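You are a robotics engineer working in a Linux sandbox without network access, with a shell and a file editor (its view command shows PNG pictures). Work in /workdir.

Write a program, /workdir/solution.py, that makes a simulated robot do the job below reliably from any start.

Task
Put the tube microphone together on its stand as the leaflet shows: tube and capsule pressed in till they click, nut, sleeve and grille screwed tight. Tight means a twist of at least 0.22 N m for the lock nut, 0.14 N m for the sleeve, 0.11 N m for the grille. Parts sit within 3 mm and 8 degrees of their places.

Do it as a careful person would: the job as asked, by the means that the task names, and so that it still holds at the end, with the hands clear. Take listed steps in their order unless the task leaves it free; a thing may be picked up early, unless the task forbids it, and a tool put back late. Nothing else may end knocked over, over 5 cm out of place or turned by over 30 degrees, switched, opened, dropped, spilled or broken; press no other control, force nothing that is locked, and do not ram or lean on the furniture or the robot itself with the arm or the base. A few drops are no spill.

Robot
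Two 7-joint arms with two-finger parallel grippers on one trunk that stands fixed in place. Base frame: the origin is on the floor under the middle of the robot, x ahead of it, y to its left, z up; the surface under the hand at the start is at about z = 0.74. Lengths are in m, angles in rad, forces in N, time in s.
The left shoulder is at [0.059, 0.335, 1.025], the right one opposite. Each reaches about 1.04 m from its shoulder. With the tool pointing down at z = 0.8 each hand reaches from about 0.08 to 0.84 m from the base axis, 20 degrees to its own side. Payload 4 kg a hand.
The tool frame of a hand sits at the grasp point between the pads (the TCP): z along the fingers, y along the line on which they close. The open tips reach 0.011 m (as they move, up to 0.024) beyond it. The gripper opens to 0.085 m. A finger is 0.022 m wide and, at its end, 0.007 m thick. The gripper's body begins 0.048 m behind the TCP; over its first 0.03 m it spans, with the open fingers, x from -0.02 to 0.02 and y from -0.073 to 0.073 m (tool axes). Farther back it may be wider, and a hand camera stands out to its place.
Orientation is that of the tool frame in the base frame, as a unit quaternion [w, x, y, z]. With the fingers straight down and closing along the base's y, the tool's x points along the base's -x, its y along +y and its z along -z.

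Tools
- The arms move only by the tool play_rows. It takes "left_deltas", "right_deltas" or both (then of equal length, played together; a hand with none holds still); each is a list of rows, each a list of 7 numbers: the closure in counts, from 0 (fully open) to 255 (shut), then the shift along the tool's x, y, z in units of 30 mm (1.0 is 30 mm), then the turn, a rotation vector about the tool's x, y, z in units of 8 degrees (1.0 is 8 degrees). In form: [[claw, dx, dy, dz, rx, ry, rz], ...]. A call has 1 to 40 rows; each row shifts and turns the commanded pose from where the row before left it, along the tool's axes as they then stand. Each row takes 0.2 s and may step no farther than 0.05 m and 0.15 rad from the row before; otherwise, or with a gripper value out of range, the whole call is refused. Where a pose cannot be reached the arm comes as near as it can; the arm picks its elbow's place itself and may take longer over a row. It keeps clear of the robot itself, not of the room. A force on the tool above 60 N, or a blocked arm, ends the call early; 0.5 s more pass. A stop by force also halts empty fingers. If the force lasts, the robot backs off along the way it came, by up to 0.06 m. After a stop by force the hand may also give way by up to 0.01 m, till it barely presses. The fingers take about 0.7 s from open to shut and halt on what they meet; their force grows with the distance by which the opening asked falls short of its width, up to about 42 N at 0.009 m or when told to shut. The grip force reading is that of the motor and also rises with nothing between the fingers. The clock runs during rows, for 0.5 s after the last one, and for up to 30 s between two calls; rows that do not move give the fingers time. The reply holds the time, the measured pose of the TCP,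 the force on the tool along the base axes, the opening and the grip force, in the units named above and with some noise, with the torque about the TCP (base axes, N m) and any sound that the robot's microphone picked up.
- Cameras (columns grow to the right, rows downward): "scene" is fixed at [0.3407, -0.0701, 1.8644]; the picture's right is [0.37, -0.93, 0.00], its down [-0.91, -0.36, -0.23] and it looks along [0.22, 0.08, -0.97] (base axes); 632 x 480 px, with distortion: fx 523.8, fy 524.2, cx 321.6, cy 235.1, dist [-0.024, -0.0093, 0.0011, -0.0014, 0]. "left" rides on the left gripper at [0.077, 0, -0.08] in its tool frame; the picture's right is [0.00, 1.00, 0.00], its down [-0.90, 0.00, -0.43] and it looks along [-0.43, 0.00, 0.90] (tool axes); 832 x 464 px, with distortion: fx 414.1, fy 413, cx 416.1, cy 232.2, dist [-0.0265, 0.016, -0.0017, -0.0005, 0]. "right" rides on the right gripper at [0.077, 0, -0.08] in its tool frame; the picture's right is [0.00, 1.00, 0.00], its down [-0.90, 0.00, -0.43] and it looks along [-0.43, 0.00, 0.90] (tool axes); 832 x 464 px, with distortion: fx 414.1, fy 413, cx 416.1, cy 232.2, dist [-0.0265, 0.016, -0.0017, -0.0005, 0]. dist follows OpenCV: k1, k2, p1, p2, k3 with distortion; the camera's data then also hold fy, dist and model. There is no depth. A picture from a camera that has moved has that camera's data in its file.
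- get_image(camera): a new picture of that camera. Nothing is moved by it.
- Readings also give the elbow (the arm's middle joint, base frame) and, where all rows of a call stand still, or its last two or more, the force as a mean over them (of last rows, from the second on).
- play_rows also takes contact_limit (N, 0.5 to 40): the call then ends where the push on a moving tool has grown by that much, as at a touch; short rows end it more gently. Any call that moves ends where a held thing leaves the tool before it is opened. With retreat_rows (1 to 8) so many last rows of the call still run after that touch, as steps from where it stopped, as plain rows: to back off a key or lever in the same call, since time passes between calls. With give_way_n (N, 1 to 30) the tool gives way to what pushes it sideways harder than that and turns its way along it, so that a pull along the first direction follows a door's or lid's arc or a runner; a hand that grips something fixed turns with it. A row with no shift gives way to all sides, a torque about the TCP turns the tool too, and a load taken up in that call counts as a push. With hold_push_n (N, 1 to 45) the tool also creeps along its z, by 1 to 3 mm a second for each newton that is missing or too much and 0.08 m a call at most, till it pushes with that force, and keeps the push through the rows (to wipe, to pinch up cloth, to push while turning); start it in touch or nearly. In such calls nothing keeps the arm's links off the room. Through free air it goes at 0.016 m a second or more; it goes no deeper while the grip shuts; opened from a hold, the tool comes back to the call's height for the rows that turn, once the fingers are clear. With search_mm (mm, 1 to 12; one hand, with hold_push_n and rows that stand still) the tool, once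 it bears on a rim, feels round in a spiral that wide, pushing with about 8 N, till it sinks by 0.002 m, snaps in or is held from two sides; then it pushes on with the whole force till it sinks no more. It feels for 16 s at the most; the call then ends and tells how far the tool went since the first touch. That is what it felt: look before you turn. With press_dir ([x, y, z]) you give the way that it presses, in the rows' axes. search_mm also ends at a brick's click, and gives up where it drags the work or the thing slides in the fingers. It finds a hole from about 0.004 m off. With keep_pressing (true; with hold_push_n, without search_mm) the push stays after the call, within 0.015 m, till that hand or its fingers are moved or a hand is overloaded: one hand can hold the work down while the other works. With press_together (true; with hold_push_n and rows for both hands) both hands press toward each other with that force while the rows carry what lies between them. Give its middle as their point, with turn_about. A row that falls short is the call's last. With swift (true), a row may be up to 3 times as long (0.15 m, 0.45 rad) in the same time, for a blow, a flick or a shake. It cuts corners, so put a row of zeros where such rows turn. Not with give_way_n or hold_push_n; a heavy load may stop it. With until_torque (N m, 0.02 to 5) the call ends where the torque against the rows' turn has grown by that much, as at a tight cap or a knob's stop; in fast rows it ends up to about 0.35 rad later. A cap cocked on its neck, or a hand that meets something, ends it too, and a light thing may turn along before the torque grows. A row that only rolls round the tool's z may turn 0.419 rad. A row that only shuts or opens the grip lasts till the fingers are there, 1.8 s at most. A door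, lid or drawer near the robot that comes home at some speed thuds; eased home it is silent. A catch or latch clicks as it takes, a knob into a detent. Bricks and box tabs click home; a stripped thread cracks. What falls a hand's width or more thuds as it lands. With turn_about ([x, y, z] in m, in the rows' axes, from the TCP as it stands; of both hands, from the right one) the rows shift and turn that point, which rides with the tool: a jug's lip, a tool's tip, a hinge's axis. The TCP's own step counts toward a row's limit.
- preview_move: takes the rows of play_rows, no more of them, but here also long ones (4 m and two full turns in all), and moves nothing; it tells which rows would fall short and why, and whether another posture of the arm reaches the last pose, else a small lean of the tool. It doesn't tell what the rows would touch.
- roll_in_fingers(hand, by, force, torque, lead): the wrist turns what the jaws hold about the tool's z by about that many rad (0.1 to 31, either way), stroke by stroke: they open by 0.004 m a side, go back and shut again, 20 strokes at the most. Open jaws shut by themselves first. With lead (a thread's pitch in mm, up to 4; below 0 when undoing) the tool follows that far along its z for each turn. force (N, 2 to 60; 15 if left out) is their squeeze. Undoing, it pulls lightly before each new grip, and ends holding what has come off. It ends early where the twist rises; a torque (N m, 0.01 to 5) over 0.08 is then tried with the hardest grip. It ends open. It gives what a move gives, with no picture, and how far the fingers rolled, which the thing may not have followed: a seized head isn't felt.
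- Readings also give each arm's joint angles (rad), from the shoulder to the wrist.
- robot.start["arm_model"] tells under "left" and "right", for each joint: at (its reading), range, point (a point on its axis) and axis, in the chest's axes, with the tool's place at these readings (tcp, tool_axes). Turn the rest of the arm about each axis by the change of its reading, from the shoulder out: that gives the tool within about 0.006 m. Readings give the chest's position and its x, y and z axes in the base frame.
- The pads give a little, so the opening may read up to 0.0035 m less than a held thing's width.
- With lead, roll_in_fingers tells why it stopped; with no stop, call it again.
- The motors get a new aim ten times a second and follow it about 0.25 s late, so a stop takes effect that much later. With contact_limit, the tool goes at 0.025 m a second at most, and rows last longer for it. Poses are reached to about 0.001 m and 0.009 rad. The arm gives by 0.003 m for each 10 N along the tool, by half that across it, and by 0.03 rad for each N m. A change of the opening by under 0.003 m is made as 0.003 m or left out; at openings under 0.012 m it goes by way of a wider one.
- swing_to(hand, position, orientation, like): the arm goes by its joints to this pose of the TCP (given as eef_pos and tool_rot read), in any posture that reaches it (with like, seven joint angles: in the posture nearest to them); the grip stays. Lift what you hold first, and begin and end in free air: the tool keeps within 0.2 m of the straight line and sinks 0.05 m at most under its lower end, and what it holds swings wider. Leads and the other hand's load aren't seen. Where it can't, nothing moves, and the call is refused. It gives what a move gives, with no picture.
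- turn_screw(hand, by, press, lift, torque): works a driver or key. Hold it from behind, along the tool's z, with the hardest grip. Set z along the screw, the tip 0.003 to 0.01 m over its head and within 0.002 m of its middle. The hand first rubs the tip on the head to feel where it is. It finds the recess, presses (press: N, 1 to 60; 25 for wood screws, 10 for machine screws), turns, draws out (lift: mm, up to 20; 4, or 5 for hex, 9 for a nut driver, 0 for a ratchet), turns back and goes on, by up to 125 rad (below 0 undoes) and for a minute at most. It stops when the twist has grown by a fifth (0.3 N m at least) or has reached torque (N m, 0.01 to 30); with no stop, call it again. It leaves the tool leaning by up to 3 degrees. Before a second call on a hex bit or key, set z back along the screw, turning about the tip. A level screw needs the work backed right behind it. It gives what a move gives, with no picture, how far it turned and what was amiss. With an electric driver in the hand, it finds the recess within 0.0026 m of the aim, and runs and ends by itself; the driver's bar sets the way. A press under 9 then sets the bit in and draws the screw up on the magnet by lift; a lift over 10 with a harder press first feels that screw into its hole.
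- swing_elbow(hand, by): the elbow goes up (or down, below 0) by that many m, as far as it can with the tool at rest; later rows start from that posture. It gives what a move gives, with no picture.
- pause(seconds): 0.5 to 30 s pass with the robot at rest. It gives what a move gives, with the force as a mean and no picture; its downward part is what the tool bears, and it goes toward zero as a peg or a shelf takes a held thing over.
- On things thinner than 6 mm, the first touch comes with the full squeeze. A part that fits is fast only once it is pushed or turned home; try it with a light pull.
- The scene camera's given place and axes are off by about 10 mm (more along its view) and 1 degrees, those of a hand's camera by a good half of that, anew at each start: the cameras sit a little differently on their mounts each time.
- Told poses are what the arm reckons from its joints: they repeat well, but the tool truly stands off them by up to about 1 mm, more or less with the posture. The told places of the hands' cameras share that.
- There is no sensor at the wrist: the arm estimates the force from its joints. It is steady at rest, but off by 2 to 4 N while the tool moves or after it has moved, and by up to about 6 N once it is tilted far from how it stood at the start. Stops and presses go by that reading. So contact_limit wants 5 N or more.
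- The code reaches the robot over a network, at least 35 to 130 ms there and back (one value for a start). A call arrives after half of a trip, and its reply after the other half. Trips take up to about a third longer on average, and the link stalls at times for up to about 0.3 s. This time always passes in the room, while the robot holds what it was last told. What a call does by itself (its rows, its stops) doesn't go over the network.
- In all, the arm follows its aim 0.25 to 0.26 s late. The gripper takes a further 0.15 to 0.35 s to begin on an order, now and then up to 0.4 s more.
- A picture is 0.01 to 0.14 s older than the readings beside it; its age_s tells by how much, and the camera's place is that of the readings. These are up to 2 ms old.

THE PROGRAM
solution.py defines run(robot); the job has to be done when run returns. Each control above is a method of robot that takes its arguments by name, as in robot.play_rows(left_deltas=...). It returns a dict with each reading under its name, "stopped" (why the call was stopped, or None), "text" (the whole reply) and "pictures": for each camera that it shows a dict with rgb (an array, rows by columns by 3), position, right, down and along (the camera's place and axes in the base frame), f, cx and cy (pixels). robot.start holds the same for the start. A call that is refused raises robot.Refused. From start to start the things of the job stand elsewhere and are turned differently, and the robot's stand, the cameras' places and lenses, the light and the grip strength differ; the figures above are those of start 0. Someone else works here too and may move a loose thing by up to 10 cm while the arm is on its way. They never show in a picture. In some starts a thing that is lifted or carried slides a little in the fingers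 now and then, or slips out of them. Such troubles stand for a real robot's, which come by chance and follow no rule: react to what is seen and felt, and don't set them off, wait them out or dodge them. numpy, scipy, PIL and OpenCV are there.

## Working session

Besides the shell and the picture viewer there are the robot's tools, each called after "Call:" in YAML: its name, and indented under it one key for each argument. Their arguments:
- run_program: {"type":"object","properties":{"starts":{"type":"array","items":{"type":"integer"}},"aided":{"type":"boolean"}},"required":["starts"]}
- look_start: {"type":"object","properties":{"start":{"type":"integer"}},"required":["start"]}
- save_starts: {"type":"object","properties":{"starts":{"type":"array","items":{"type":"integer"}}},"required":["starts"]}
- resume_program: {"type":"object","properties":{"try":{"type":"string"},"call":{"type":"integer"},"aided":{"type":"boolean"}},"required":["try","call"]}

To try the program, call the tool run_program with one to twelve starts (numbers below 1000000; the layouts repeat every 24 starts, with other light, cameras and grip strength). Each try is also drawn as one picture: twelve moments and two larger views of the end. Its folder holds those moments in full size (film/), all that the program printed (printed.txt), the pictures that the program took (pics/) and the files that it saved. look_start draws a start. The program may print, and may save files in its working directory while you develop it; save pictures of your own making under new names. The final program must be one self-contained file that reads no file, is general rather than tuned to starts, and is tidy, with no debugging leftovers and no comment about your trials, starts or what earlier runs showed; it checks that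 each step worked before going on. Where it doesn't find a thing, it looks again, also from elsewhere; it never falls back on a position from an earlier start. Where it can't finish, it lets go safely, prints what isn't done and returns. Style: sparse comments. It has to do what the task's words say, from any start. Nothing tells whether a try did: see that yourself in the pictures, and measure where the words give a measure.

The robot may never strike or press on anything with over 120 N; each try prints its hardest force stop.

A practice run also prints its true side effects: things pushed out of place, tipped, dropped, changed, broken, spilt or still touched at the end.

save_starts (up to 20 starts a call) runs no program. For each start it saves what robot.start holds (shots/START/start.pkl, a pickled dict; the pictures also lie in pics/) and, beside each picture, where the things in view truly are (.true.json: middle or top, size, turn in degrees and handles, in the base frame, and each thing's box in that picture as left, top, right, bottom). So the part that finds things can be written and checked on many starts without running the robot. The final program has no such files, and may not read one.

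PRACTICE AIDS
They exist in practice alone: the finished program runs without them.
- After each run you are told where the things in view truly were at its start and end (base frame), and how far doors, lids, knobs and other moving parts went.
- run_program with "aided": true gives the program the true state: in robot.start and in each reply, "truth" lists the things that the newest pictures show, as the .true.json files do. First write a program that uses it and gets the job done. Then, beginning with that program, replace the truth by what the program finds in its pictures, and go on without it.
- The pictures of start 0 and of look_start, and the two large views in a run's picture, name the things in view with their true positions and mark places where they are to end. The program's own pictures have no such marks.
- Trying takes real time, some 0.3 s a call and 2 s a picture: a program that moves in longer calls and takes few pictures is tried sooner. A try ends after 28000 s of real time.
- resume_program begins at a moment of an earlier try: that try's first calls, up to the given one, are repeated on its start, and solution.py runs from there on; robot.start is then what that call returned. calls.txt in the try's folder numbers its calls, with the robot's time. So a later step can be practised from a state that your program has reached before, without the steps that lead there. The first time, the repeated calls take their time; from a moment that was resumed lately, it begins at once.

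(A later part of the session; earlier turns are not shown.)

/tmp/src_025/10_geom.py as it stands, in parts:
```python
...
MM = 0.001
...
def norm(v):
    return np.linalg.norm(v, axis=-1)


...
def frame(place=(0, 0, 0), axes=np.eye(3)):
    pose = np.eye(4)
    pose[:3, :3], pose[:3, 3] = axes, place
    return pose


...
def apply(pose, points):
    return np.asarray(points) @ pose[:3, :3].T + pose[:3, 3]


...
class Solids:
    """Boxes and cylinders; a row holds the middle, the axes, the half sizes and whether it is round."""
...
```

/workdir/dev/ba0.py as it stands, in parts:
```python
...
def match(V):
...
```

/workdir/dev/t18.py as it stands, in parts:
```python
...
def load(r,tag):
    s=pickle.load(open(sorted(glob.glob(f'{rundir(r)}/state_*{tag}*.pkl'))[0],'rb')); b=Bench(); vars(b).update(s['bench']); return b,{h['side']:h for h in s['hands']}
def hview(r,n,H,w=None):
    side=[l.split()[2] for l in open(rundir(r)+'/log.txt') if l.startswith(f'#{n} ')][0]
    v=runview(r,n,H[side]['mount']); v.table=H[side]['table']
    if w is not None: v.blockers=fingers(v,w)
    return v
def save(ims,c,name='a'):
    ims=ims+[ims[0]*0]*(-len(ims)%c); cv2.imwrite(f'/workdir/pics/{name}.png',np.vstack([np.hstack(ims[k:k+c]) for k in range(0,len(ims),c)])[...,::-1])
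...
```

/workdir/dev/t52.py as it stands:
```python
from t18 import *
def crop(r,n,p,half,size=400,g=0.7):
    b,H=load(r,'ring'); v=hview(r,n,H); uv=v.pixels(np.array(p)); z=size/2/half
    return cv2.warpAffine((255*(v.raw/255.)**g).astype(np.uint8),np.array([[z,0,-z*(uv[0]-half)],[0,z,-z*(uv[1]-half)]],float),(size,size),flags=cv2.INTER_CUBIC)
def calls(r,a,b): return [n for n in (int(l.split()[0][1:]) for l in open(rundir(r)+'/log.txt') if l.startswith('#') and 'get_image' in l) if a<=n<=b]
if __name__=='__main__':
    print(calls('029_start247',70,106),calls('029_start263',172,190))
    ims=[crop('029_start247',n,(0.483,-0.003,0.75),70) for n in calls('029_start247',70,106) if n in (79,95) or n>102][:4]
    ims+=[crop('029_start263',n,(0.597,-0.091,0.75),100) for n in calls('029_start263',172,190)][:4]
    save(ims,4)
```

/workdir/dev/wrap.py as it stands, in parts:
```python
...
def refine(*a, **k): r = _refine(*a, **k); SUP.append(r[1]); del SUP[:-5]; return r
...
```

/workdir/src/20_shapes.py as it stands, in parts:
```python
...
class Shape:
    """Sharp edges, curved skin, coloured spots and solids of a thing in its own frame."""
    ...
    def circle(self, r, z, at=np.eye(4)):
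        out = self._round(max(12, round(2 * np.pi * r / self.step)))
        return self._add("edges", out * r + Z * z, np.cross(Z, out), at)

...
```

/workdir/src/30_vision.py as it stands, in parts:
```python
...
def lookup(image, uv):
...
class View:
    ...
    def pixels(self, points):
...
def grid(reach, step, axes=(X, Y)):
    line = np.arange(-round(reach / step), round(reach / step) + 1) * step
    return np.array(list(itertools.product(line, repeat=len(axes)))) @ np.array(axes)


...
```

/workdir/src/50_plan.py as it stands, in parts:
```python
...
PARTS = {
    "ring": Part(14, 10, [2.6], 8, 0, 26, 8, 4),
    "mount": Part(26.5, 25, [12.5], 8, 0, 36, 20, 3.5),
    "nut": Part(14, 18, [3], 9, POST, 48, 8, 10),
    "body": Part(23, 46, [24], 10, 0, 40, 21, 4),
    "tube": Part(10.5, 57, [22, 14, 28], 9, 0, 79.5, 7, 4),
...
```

```bash
cd /workdir; sed -n 253,282p runs/033_start264/log.txt | cut -c1-200; echo ...; sed -n 314,350p runs/033_start264/log.txt | cut -c1-260 | grep -v "^#.*claw 99"; echo ...; sed -n 425,482p runs/033_start264/log.txt | cut -c1-200
```

```text
#162 play_rows 4 rows claw 99 sum [-0.01  0.02  1.33  0.    0.    0.  ] contact_limit=8 t=475.7 pos=[0.47, 0.1448, 0.7657] F=[0.8, 1.9, -2.0] T=[0.04, -0.11, 0.15] w=0.0524 g=0.1
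#163 play_rows 1 rows claw 99 sum [0. 0. 0. 0. 0. 0.] contact_limit=10 t=476.4 pos=[0.4706, 0.145, 0.7652] F=[-0.1, 1.3, -2.1] T=[-0.08, -0.14, 0.1] w=0.0524 g=0.1
#164 play_rows 1 rows claw 207 sum [0. 0. 0. 0. 0. 0.] t=478.0 pos=[0.4705, 0.145, 0.7652] F=[-0.3, 1.0, -2.1] T=[-0.07, -0.13, 0.09] w=0.0275 g=37.1
#165 play_rows 7 rows claw 207 sum [ 1.45 -0.   -0.83  0.02  0.01 -0.01] contact_limit=30 t=480.6 pos=[0.4704, 0.1449, 0.8157] F=[-2.6, 1.7, -3.0] T=[-0.08, -0.35, 0.25] w=0.0275 g=36.6
  RECOVER no place to put it down
#166 play_rows 2 rows claw 207 sum [ 0.88  0.   -0.5  -0.01  0.    0.01] contact_limit=15 t=482.4 pos=[0.4703, 0.1449, 0.846] F=[-1.4, 2.9, -4.0] T=[-0.35, -0.1, 0.19] w=0.0275 g=36.3
#167 pause seconds=0.5 t=483.4
  == nut real 813s
  RECOVER the hand cannot bring it to its seat
#168 play_rows 2 rows claw 207 sum [ 0.87  0.   -0.5   0.02  0.   -0.  ] contact_limit=15 t=484.5 pos=[0.47, 0.1449, 0.8637] F=[-1.2, 3.4, -2.8] T=[-0.35, -0.14, 0.34] w=0.0165 g=0.1 | ['heard: thud',
#169 play_rows 1 rows claw 147 sum [0. 0. 0. 0. 0. 0.] t=485.7 pos=[0.47, 0.1449, 0.8638] F=[-1.2, 3.5, -2.7] T=[-0.34, -0.15, 0.35] w=0.0363 g=0.1
#170 play_rows 3 rows claw 147 sum [ 0.   -0.   -1.67  0.    0.    0.  ] contact_limit=15 t=488.3 pos=[0.4922, 0.1827, 0.889] F=[-0.1, 3.1, -2.4] T=[-0.41, -0.1, 0.12] w=0.0363 g=0.1
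#171 pause seconds=0.5 t=489.3
  == nut real 817s
#172 swing_to left t=491.3 pos=[0.4875, 0.2401, 0.9779] F=[1.2, 2.3, -0.9] T=[-0.2, 0.18, -0.19] w=0.0363 g=0.0
#173 get_image left
#174 swing_to left t=502.9 pos=[0.4567, 0.0923, 0.9501] F=[-0.3, 0.0, -1.5] T=[0.14, 0.06, -0.15] w=0.0363 g=0.1
#175 swing_to left t=505.3 pos=[0.4521, 0.0497, 0.9781] F=[-0.9, -0.2, -2.1] T=[0.3, -0.12, -0.08] w=0.0363 g=0.1
#176 get_image left
  hunt nut [464.5 130.6 757.9] z=[-0.  0. -1.] hx=0.0 sup 0.58 col 0.97
#177 swing_to left t=511.6 pos=[0.4259, 0.0623, 0.8135] F=[-0.8, 0.0, -2.1] T=[0.37, -0.32, -0.13] w=0.0363 g=0.1
#178 get_image left
#179 swing_to left t=522.5 pos=[0.4431, 0.093, 0.8409] F=[-0.3, -0.6, 0.7] T=[0.1, -0.16, -0.11] w=0.0363 g=0.2
#180 get_image left
  hunt nut [453.   51.9 757.9] z=[-0. -0. -1.] hx=-0.0 sup 0.23 col 0.92
  slanted [464.5 130.  742.8] z=[-0.045 -0.032  0.998] hx=-149.9 sup 0.26 col 0.43
  FOUND nut False [0.453 0.052 0.749] tilt 0
#181 get_image scene
#182 get_image left
#183 get_image right
...
  lowered nut 8.1
#202 play_rows 1 rows claw 129 sum [0. 0. 0. 0. 0. 0.] t=555.3 pos=[0.6683, -0.027, 0.8263] F=[0.2, -2.1, -1.1] T=[0.58, -0.06, 0.08] w=0.0416 g=0.0
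#203 play_rows 3 rows claw 129 sum [ 0.    0.   -1.66  0.    0.    0.  ] contact_limit=10 t=557.9 pos=[0.6619, -0.0272, 0.8761] F=[0.6, -1.2, -0.9] T=[0.39, -0.12, 0.01] w=0.0416 g=0.0
#204 get_image left
  seated nut [-0.1 -0.3  7.7] z=[ 0.    -0.001  1.   ] hx=-0.0 sup 0.21 col 0.76 1 False
#205 play_rows 1 rows claw 135 sum [0. 0. 0. 0. 0. 0.] t=560.2 pos=[0.2705, -0.52, 1.0994] F=[0.5, -1.3, 0.8] T=[0.4, 0.12, -0.14] w=0.04 g=0.1
#206 swing_to left t=563.8 pos=[0.3411, 0.519, 1.0981] F=[0.5, -0.7, -1.1] T=[0.37, 0.03, -0.06] w=0.0416 g=0.0
#207 swing_to left t=565.0 pos=[0.2702, 0.5189, 1.1001] F=[0.3, 0.9, -1.5] T=[-0.12, 0.15, -0.01] w=0.0416 g=0.1
#208 swing_to right t=568.7 pos=[0.6792, -0.092, 0.9002] F=[1.1, -1.2, -0.3] T=[0.17, 0.23, -0.12] w=0.04 g=0.0
#209 swing_to right t=569.7 pos=[0.6698, -0.0251, 0.8677] F=[0.1, -2.5, 1.1] T=[0.15, 0.14, -0.19] w=0.04 g=0.0
#210 get_image right
  base moved [-1.   0.5  0.3] 0.0 sup [0.36 0.41]  
#211 play_rows 5 rows claw 135 sum [ 0.04  0.    1.66  0.    0.   -0.  ] contact_limit=8 t=572.7 pos=[0.6693, -0.0244, 0.8174] F=[0.8, -1.7, 0.4] T=[0.3, 0.06, -0.24] w=0.04 g=0.0
#212 play_rows 1 rows claw 135 sum [0. 0. 0. 0. 0. 0.] contact_limit=10 t=573.4 pos=[0.6693, -0.0247, 0.8176] F=[0.9, -1.8, 0.4] T=[0.31, 0.07, -0.22] w=0.04 g=0.1
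#213 play_rows 33 rows claw 135 sum [ 0.  0.  0.  0.  0. -0.] hold_push_n=5 press_dir=[-0.0, -0.0, 1.0] until_torque=0.6 t=591.4 pos=[0.6693, -0.0259, 0.8172] F=[1.0, -2.5, -0.7] T=[0.39, 0.08, -0.12] w=0.0405 g=0.0
  stroke 0 [37.1  0.4  5.   0.6] -> 4.89 0
#214 play_rows 33 rows claw 135 sum [ 0.  0.  0.  0.  0. -0.] hold_push_n=5 press_dir=[-0.0, -0.0, 1.0] until_torque=0.6 t=609.3 pos=[0.6694, -0.0258, 0.8165] F=[0.8, -1.4, 0.1] T=[0.05, 0.26, -0.13] w=0.0396 g=0.1
  stroke 0 [32.21  0.4   5.    0.6 ] -> 4.89 0
#215 play_rows 1 rows claw 135 sum [ 0.02  0.01 -0.02 -0.03 -0.01 -0.01] contact_limit=10 t=610.0 pos=[0.669, -0.0243, 0.8182] F=[2.0, -1.8, -0.3] T=[0.22, 0.3, -0.19] w=0.0396 g=0.1
#216 play_rows 1 rows claw 135 sum [-0.01 -0.03  0.03  0.    0.02  0.02] contact_limit=10 t=610.9 pos=[0.6684, -0.0257, 0.8168] F=[0.2, -2.7, 0.1] T=[0.36, -0.07, -0.21] w=0.0396 g=0.0
#217 play_rows 1 rows claw 135 sum [-0.01  0.01 -0.    0.01  0.    0.  ] contact_limit=10 t=611.7 pos=[0.6688, -0.0254, 0.8162] F=[0.7, -2.3, 0.1] T=[0.26, 0.02, -0.17] w=0.0396 g=0.1
#218 play_rows 1 rows claw 135 sum [-0.01  0.   -0.02  0.01 -0.    0.  ] contact_limit=10 t=612.4 pos=[0.6692, -0.0253, 0.817] F=[0.8, -2.4, -0.6] T=[0.29, 0.05, -0.14] w=0.0396 g=0.0
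#219 play_rows 33 rows claw 135 sum [ 0.  0.  0.  0.  0. -0.] hold_push_n=5 press_dir=[-0.0, -0.0, 1.0] until_torque=0.6 t=630.2 pos=[0.6691, -0.0257, 0.8175] F=[1.0, -1.9, -0.2] T=[0.34, 0.05, -0.17] w=0.0405 g=0.0
  stroke 0 [27.33  0.4   5.    0.6 ] -> 4.89 0
#220 play_rows 33 rows claw 135 sum [ 0.  0.  0.  0.  0. -0.] hold_push_n=5 press_dir=[-0.0, -0.0, 1.0] until_torque=0.6 t=647.7 pos=[0.6702, -0.025, 0.7784] F=[-0.5, -1.4, 4.9] T=[0.04, 0.07, -0.23] w=0.0405 g=0.6
  stroke 0 [22.44  0.4   5.    0.6 ] -> 4.89 0
#221 play_rows 2 rows claw 135 sum [ 0.04 -0.02 -1.29  0.03 -0.02 -0.01] contact_limit=10 t=649.9 pos=[0.6678, -0.0255, 0.8123] F=[0.6, -1.6, -0.4] T=[0.23, 0.07, -0.06] w=0.0405 g=0.0
#222 play_rows 1 rows claw 135 sum [-0.05  0.03 -0.19 -0.03  0.02  0.  ] contact_limit=10 t=650.6 pos=[0.6701, -0.026, 0.8188] F=[-0.5, -1.7, 0.3] T=[0.17, 0.06, -0.09] w=0.0405 g=0.0
#223 play_rows 1 rows claw 135 sum [ 0.03  0.01  0.04  0.01 -0.01 -0.01] contact_limit=10 t=651.4 pos=[0.6699, -0.0248, 0.8178] F=[0.3, -2.1, 1.5] T=[0.1, 0.08, -0.06] w=0.0405 g=0.0
#224 play_rows 1 rows claw 135 sum [ 0.02 -0.01  0.02  0.01 -0.01 -0.  ] contact_limit=10 t=652.2 pos=[0.6691, -0.025, 0.8175] F=[0.3, -1.6, 0.0] T=[0.22, 0.11, 0.07] w=0.0405 g=0.0
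#225 play_rows 33 rows claw 135 sum [ 0.  0.  0.  0.  0. -0.] hold_push_n=5 press_dir=[-0.0, -0.0, 1.0] until_torque=0.6 t=669.9 pos=[0.6688, -0.0236, 0.7784] F=[-2.1, -0.9, 5.9] T=[0.35, 0.0, -0.08] w=0.0407 g=0.5
  stroke 0 [17.55  0.4   5.    0.6 ] -> 4.89 0
#226 play_rows 2 rows claw 135 sum [-0.03 -0.05 -1.29  0.    0.01 -0.01] contact_limit=10 t=672.0 pos=[0.6691, -0.0261, 0.8146] F=[0.8, -0.8, 0.2] T=[0.15, 0.09, -0.18] w=0.0405 g=0.1
#227 play_rows 1 rows claw 135 sum [ 0.01  0.02 -0.07  0.    0.01 -0.  ] contact_limit=10 t=672.7 pos=[0.6684, -0.025, 0.8165] F=[1.0, -1.3, -0.4] T=[0.19, 0.21, -0.26] w=0.0405 g=0.1
#228 play_rows 1 rows claw 135 sum [-0.02  0.   -0.02  0.    0.   -0.  ] contact_limit=10 t=673.5 pos=[0.6697, -0.0261, 0.8163] F=[0.3, -2.0, 0.0] T=[0.31, 0.1, -0.1] w=0.0405 g=0.1
#229 play_rows 1 rows claw 135 sum [ 0.02  0.01 -0.03 -0.    0.   -0.  ] contact_limit=10 t=674.2 pos=[0.6694, -0.0246, 0.8175] F=[1.1, -1.3, 0.3] T=[0.2, 0.13, -0.16] w=0.0405 g=0.1
#230 play_rows 1 rows claw 135 sum [ 0.   -0.01 -0.    0.    0.   -0.  ] contact_limit=10 t=675.0 pos=[0.6691, -0.0247, 0.8178] F=[1.4, -1.1, 0.4] T=[0.24, 0.12, -0.24] w=0.0405 g=0.1
...
#291 play_rows 1 rows claw 135 sum [-0.03 -0.01 -0.52 -0.03 -0.02 -0.01] contact_limit=10 t=865.0 pos=[0.6691, -0.0251, 0.8169] F=[0.9, -1.5, -1.2] T=[0.29, 0.09, -0.14] w=0.04 g=0.0
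#292 play_rows 39 rows claw 135 sum [ 0.  0.  0.  0.  0. -0.] hold_push_n=10.0 press_dir=[-0.0, -0.0, 1.0] until_torque=0.26 t=867.9 pos=[0.6698, -0.0253, 0.7864] F=[0.6, -0.4, -0.2] T=[0.13, 0.07, -0
#293 play_rows 1 rows claw 135 sum [0. 0. 0. 0. 0. 0.] t=869.5 pos=[0.6697, -0.0254, 0.7862] F=[0.8, -0.4, 0.2] T=[0.16, 0.1, -0.25] w=0.04 g=0.1
  stroke 0 [ 1.35  0.05 10.    0.26] -> 1.35 0
#294 play_rows 2 rows claw 135 sum [ 0.02 -0.01 -1.02 -0.03  0.01 -0.51] contact_limit=10 t=871.2 pos=[0.6692, -0.025, 0.8172] F=[0.6, -1.6, -1.5] T=[0.24, 0.08, -0.24] w=0.04 g=0.0
#295 play_rows 39 rows claw 135 sum [ 0.  0.  0.  0.  0. -0.] hold_push_n=10.0 press_dir=[-0.0, -0.0, 1.0] until_torque=0.26 t=873.9 pos=[0.6687, -0.0258, 0.7914] F=[-0.1, -1.4, 0.2] T=[0.12, 0.0, -0.
#296 play_rows 1 rows claw 135 sum [0. 0. 0. 0. 0. 0.] t=875.1 pos=[0.6682, -0.0257, 0.7904] F=[1.0, -0.7, -0.6] T=[0.08, 0.2, -0.03] w=0.04 g=0.1
  stroke 0 [ 1.35  0.05 10.    0.26] -> 1.35 0
#297 play_rows 2 rows claw 135 sum [-0.01  0.02 -0.86  0.    0.01  0.  ] contact_limit=10 t=876.7 pos=[0.6686, -0.0248, 0.8164] F=[-0.1, -1.8, 0.4] T=[0.21, 0.01, -0.07] w=0.04 g=0.0
#298 play_rows 1 rows claw 135 sum [-0.02 -0.01 -0.02 -0.01  0.01  0.  ] contact_limit=10 t=877.4 pos=[0.6691, -0.0257, 0.8165] F=[-0.2, -2.0, 0.0] T=[0.24, 0.03, -0.09] w=0.04 g=0.1
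#299 play_rows 39 rows claw 135 sum [ 0.  0.  0.  0.  0. -0.] hold_push_n=10.0 press_dir=[-0.0, -0.0, 1.0] until_torque=0.26 t=890.6 pos=[0.6709, -0.0237, 0.7785] F=[0.5, -0.3, 9.3] T=[0.47, 0.09, -0.
  stroke 0 [ 1.35  0.05 10.    0.26] -> 1.35 0
#300 play_rows 2 rows claw 135 sum [ 0.04 -0.06 -1.29  0.05  0.02 -0.03] contact_limit=10 t=892.7 pos=[0.6676, -0.0273, 0.8096] F=[0.0, -1.1, -0.8] T=[0.1, -0.01, -0.4] w=0.04 g=0.1
#301 play_rows 1 rows claw 135 sum [-0.03  0.11 -0.28 -0.04  0.01  0.02] contact_limit=10 t=893.6 pos=[0.6701, -0.024, 0.8175] F=[0.9, -1.9, -0.7] T=[0.36, 0.22, -0.2] w=0.04 g=0.0
#302 play_rows 1 rows claw 135 sum [ 0.01 -0.03 -0.    0.   -0.02  0.01] contact_limit=10 t=894.4 pos=[0.6689, -0.0243, 0.8175] F=[0.8, -2.0, -0.9] T=[0.26, 0.25, -0.18] w=0.04 g=0.1
#303 play_rows 1 rows claw 135 sum [-0.01 -0.02  0.    0.   -0.01  0.01] contact_limit=10 t=895.3 pos=[0.6693, -0.0254, 0.8167] F=[1.3, -2.5, -0.2] T=[0.33, 0.27, -0.05] w=0.04 g=0.0
#304 play_rows 39 rows claw 135 sum [ 0.  0.  0.  0.  0. -0.] hold_push_n=10.0 press_dir=[-0.0, -0.0, 1.0] until_torque=0.26 t=905.7 pos=[0.6683, -0.0223, 0.7784] F=[-2.9, -0.7, 10.0] T=[0.12, 0.28, -
  stroke 0 [ 1.35  0.05 10.    0.26] -> 1.35 0
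#305 play_rows 5 rows claw 135 sum [-0.05 -0.08 -2.96  0.01 -0.02 -0.03] contact_limit=10 t=909.8 pos=[0.6694, -0.0277, 0.8592] F=[0.5, -1.9, -1.0] T=[0.39, 0.14, -0.28] w=0.0405 g=0.0
#306 play_rows 1 rows claw 135 sum [ 0.05  0.09 -0.29 -0.03  0.01  0.05] contact_limit=10 t=911.5 pos=[0.6694, -0.0251, 0.868] F=[1.6, -2.1, -0.7] T=[0.27, 0.38, -0.27] w=0.0405 g=0.0
#307 get_image right
  seated nut [ 0.  -0.  -3.2] z=[-0. -0.  1.] hx=-0.0 sup 0.00 col 0.02 NO 1 False
#308 swing_to right t=914.7 pos=[0.6326, -0.0041, 0.8893] F=[0.1, -0.9, -0.5] T=[0.19, -0.04, 0.01] w=0.0405 g=0.0
#309 get_image right
#310 swing_to right t=920.4 pos=[0.5444, 0.0209, 0.8629] F=[1.6, -0.7, 0.0] T=[0.05, 0.24, 0.01] w=0.0405 g=0.1
#311 swing_to right t=923.1 pos=[0.6346, -0.0921, 0.8647] F=[0.1, -1.4, -1.9] T=[0.01, 0.06, -0.12] w=0.0405 g=0.1
#312 get_image right
  base moved [0. 0. 0.] 0.0 sup [0.01 0.01]  GONE
  RECOVER the base is not where it was
#313 play_rows 1 rows claw 134 sum [0. 0. 0. 0. 0. 0.] t=924.2 pos=[0.6345, -0.0919, 0.8645] F=[0.1, -1.7, -1.9] T=[0.03, 0.09, -0.12] w=0.0405 g=0.1
#314 play_rows 3 rows claw 134 sum [ 0.01 -0.   -1.65 -0.02 -0.   -0.01] contact_limit=15 t=926.8 pos=[0.6134, -0.124, 0.8961] F=[1.0, -1.5, 0.2] T=[0.07, 0.32, 0.1] w=0.0405 g=0.0
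#315 pause seconds=0.5 t=927.9
  == nut real 1166s
#316 swing_to right t=930.9 pos=[0.6318, -0.0479, 0.9762] F=[-0.1, -1.2, -0.6] T=[0.08, -0.12, -0.19] w=0.0405 g=0.0
#317 get_image right
#318 swing_to right t=936.3 pos=[0.7442, -0.0212, 1.0289] F=[0.9, -1.2, -1.8] T=[0.24, -0.06, -0.14] w=0.0405 g=0.1
#319 swing_to right t=938.4 pos=[0.5847, 0.0036, 0.9753] F=[1.1, -1.7, -1.2] T=[0.3, 0.32, -0.07] w=0.0405 g=0.0
#320 get_image right
  hunt base [633.1  34.8 740.3] z=[-0. -0.  1.] hx=-106.2 sup 0.31 col 0.90
#321 swing_to right t=966.0 pos=[0.5807, 0.0246, 0.9282] F=[0.6, -2.4, 0.2] T=[0.27, 0.13, 0.21] w=0.0405 g=0.0
#322 get_image right
#323 swing_to right t=971.6 pos=[0.6563, 0.3078, 1.099] F=[0.5, 0.0, -1.5] T=[-0.1, 0.11, 0.08] w=0.0405 g=0.1
#324 swing_to right t=976.0 pos=[0.5761, 0.0735, 0.9226] F=[1.5, -0.6, 0.0] T=[0.17, 0.26, -0.18] w=0.0405 g=0.1
#325 get_image right
#326 swing_to right t=983.3 pos=[0.5809, 0.0021, 0.8849] F=[1.2, -1.5, -0.1] T=[0.16, 0.14, -0.02] w=0.0405 g=0.0
#327 get_image right
#328 swing_to right t=990.6 pos=[0.6185, -0.0709, 0.889] F=[-0.1, -0.1, -0.4] T=[-0.04, 0.04, -0.16] w=0.0405 g=0.0
#329 get_image right
  base moved [-1.1  0.5  0.3] -0.79 sup [0.21 0.23]  
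  seated nut [-0.1  0.2 -0.1] z=[-0.  0.  1.] hx=0.0 sup 0.07 col 0.13 NO 2 False
  seated nut [-3.6 -4.1 13.9] z=[ 0.098 -0.104  0.99 ] hx=0.3 sup 0.08 col 0.09 NO 2 True
  RECOVER it is not on its seat
#330 play_rows 3 rows claw 134 sum [ 0.02  0.   -1.67  0.02 -0.03 -0.01] contact_limit=15 t=994.7 pos=[0.6187, -0.0874, 0.936] F=[0.3, -1.9, 0.1] T=[0.22, 0.1, -0.17] w=0.0405 g=0.0
#331 pause seconds=0.5 t=995.7
  == nut real 1238s
#332 swing_to right t=999.1 pos=[0.5991, -0.0642, 0.9935] F=[1.2, -1.3, -0.1] T=[0.32, 0.27, -0.1] w=0.0405 g=0.1
#333 get_image right
#334 swing_to right t=1010.0 pos=[0.5756, -0.0249, 0.9935] F=[1.3, -0.7, 0.5] T=[-0.04, 0.0, -0.04] w=0.0405 g=0.1
```

```bash
cd /workdir/dev; cat > t62.py <<'E'
from t52 import *
import re
hole=Shape(0.8).circle(4.3,17.85)
rows=[];ims=[]
for d in sorted(glob.glob('/workdir/runs/0[23]*')):
    r=os.path.basename(d)
    if r<'029' or not os.path.exists(d+'/log.txt'): continue
    try: b,H=load(r,'nut')
    except Exception: continue
    n=None
    for l in open(d+'/log.txt'):
        if l.startswith('#') and 'get_image' in l and 'scene' not in l: n=int(l.split()[0][1:])
        m=re.match(r'  spot nut \[([^]]*)\] z=\[([^]]*)\].* moved .* sup ([0-9.]+)',l)
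        if m and 'NO' not in l:
            p=np.array(m[1].split(),float)*MM; z=np.array(m[2].split(),float)
            if abs(z[2])<0.95: continue
            foot=p-Z*0.018*(z[2]<0)
            try: v=hview(r,n,H)
            except Exception as e: continue
            pose=frame(foot); dist=norm(v.pose[:3,3]-foot)
            q,s=refine(hole,pose,[v],(6e-4,6e-4,1e-5,1e-5,1e-5,1e-5),None,Solids(),(3,2,1.5))
            e=lookup(v.edgy, v.pixels(apply(pose@PARTS['nut'].flipped, grid(4 * MM, MM)))).mean()
            print(r,n,'flip' if z[2]<0 else 'up  ',round(dist,3),round(s,2),round(e,2))
            uv=v.pixels(foot+Z*0.012); h=0.022*414/dist; k=120/2/h
            im=cv2.warpAffine((255*(v.raw/255.)**0.7).astype(np.uint8),np.array([[k,0,-k*(uv[0]-h)],[0,k,-k*(uv[1]-h)]],float),(120,120),flags=cv2.INTER_CUBIC)
            cv2.putText(im,f'{s:.2f} {e:.2f}',(2,12),0,0.4,(255,0,0),1); cv2.putText(im,f'{r[-3:]} {n}',(2,116),0,0.4,(255,0,0),1); ims.append(im)
save(ims,12)
E
python3 t62.py | awk '{print $3,$4,$5,$6}' | paste -sd'|' | cut -c1-2500
```

```text
up 0.203 0.0 0.21|up 0.203 0.0 0.05|up 0.203 0.0 0.04|up 0.204 0.0 0.05|up 0.166 0.0 0.03|up 0.219 0.0 0.02|up 0.182 0.0 0.02|up 0.209 0.0 0.02|up 0.173 0.0 0.02|up 0.197 0.0 0.03|up 0.162 0.0 0.04|up 0.203 0.0 0.05|up 0.168 0.0 0.05|up 0.215 0.0 0.02|up 0.178 0.0 0.01|up 0.193 0.0 0.02|up 0.184 0.0 0.02|up 0.148 0.0 0.03|up 0.199 0.0 0.07|up 0.162 0.0 0.04|up 0.214 0.0 0.02|up 0.2 0.0 0.02|up 0.164 0.0 0.03|up 0.196 0.0 0.02|up 0.204 0.0 0.02|up 0.167 0.0 0.02|up 0.208 0.0 0.04|up 0.172 0.0 0.06|up 0.197 0.0 0.02|up 0.162 0.0 0.05|up 0.202 0.0 0.02|up 0.166 0.0 0.03|up 0.205 0.0 0.16|up 0.168 0.0 0.14|up 0.204 0.0 0.02|up 0.168 0.0 0.02|up 0.218 0.0 0.06|up 0.218 0.0 0.05|up 0.181 0.0 0.05|up 0.237 0.01 0.04|up 0.211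 0.0 0.02|up 0.175 0.0 0.02|up 0.204 0.0 0.04|up 0.168 0.0 0.09|up 0.206 0.0 0.03|up 0.169 0.0 0.02|flip 0.207 0.29 0.33|flip 0.172 0.25 0.35|up 0.203 0.28 0.33|up 0.167 0.25 0.26|up 0.198 0.0 0.06|up 0.163 0.0 0.06|up 0.209 0.0 0.05|up 0.201 0.0 0.04|up 0.164 0.0 0.05|up 0.2 0.0 0.03|up 0.164 0.0 0.05
```

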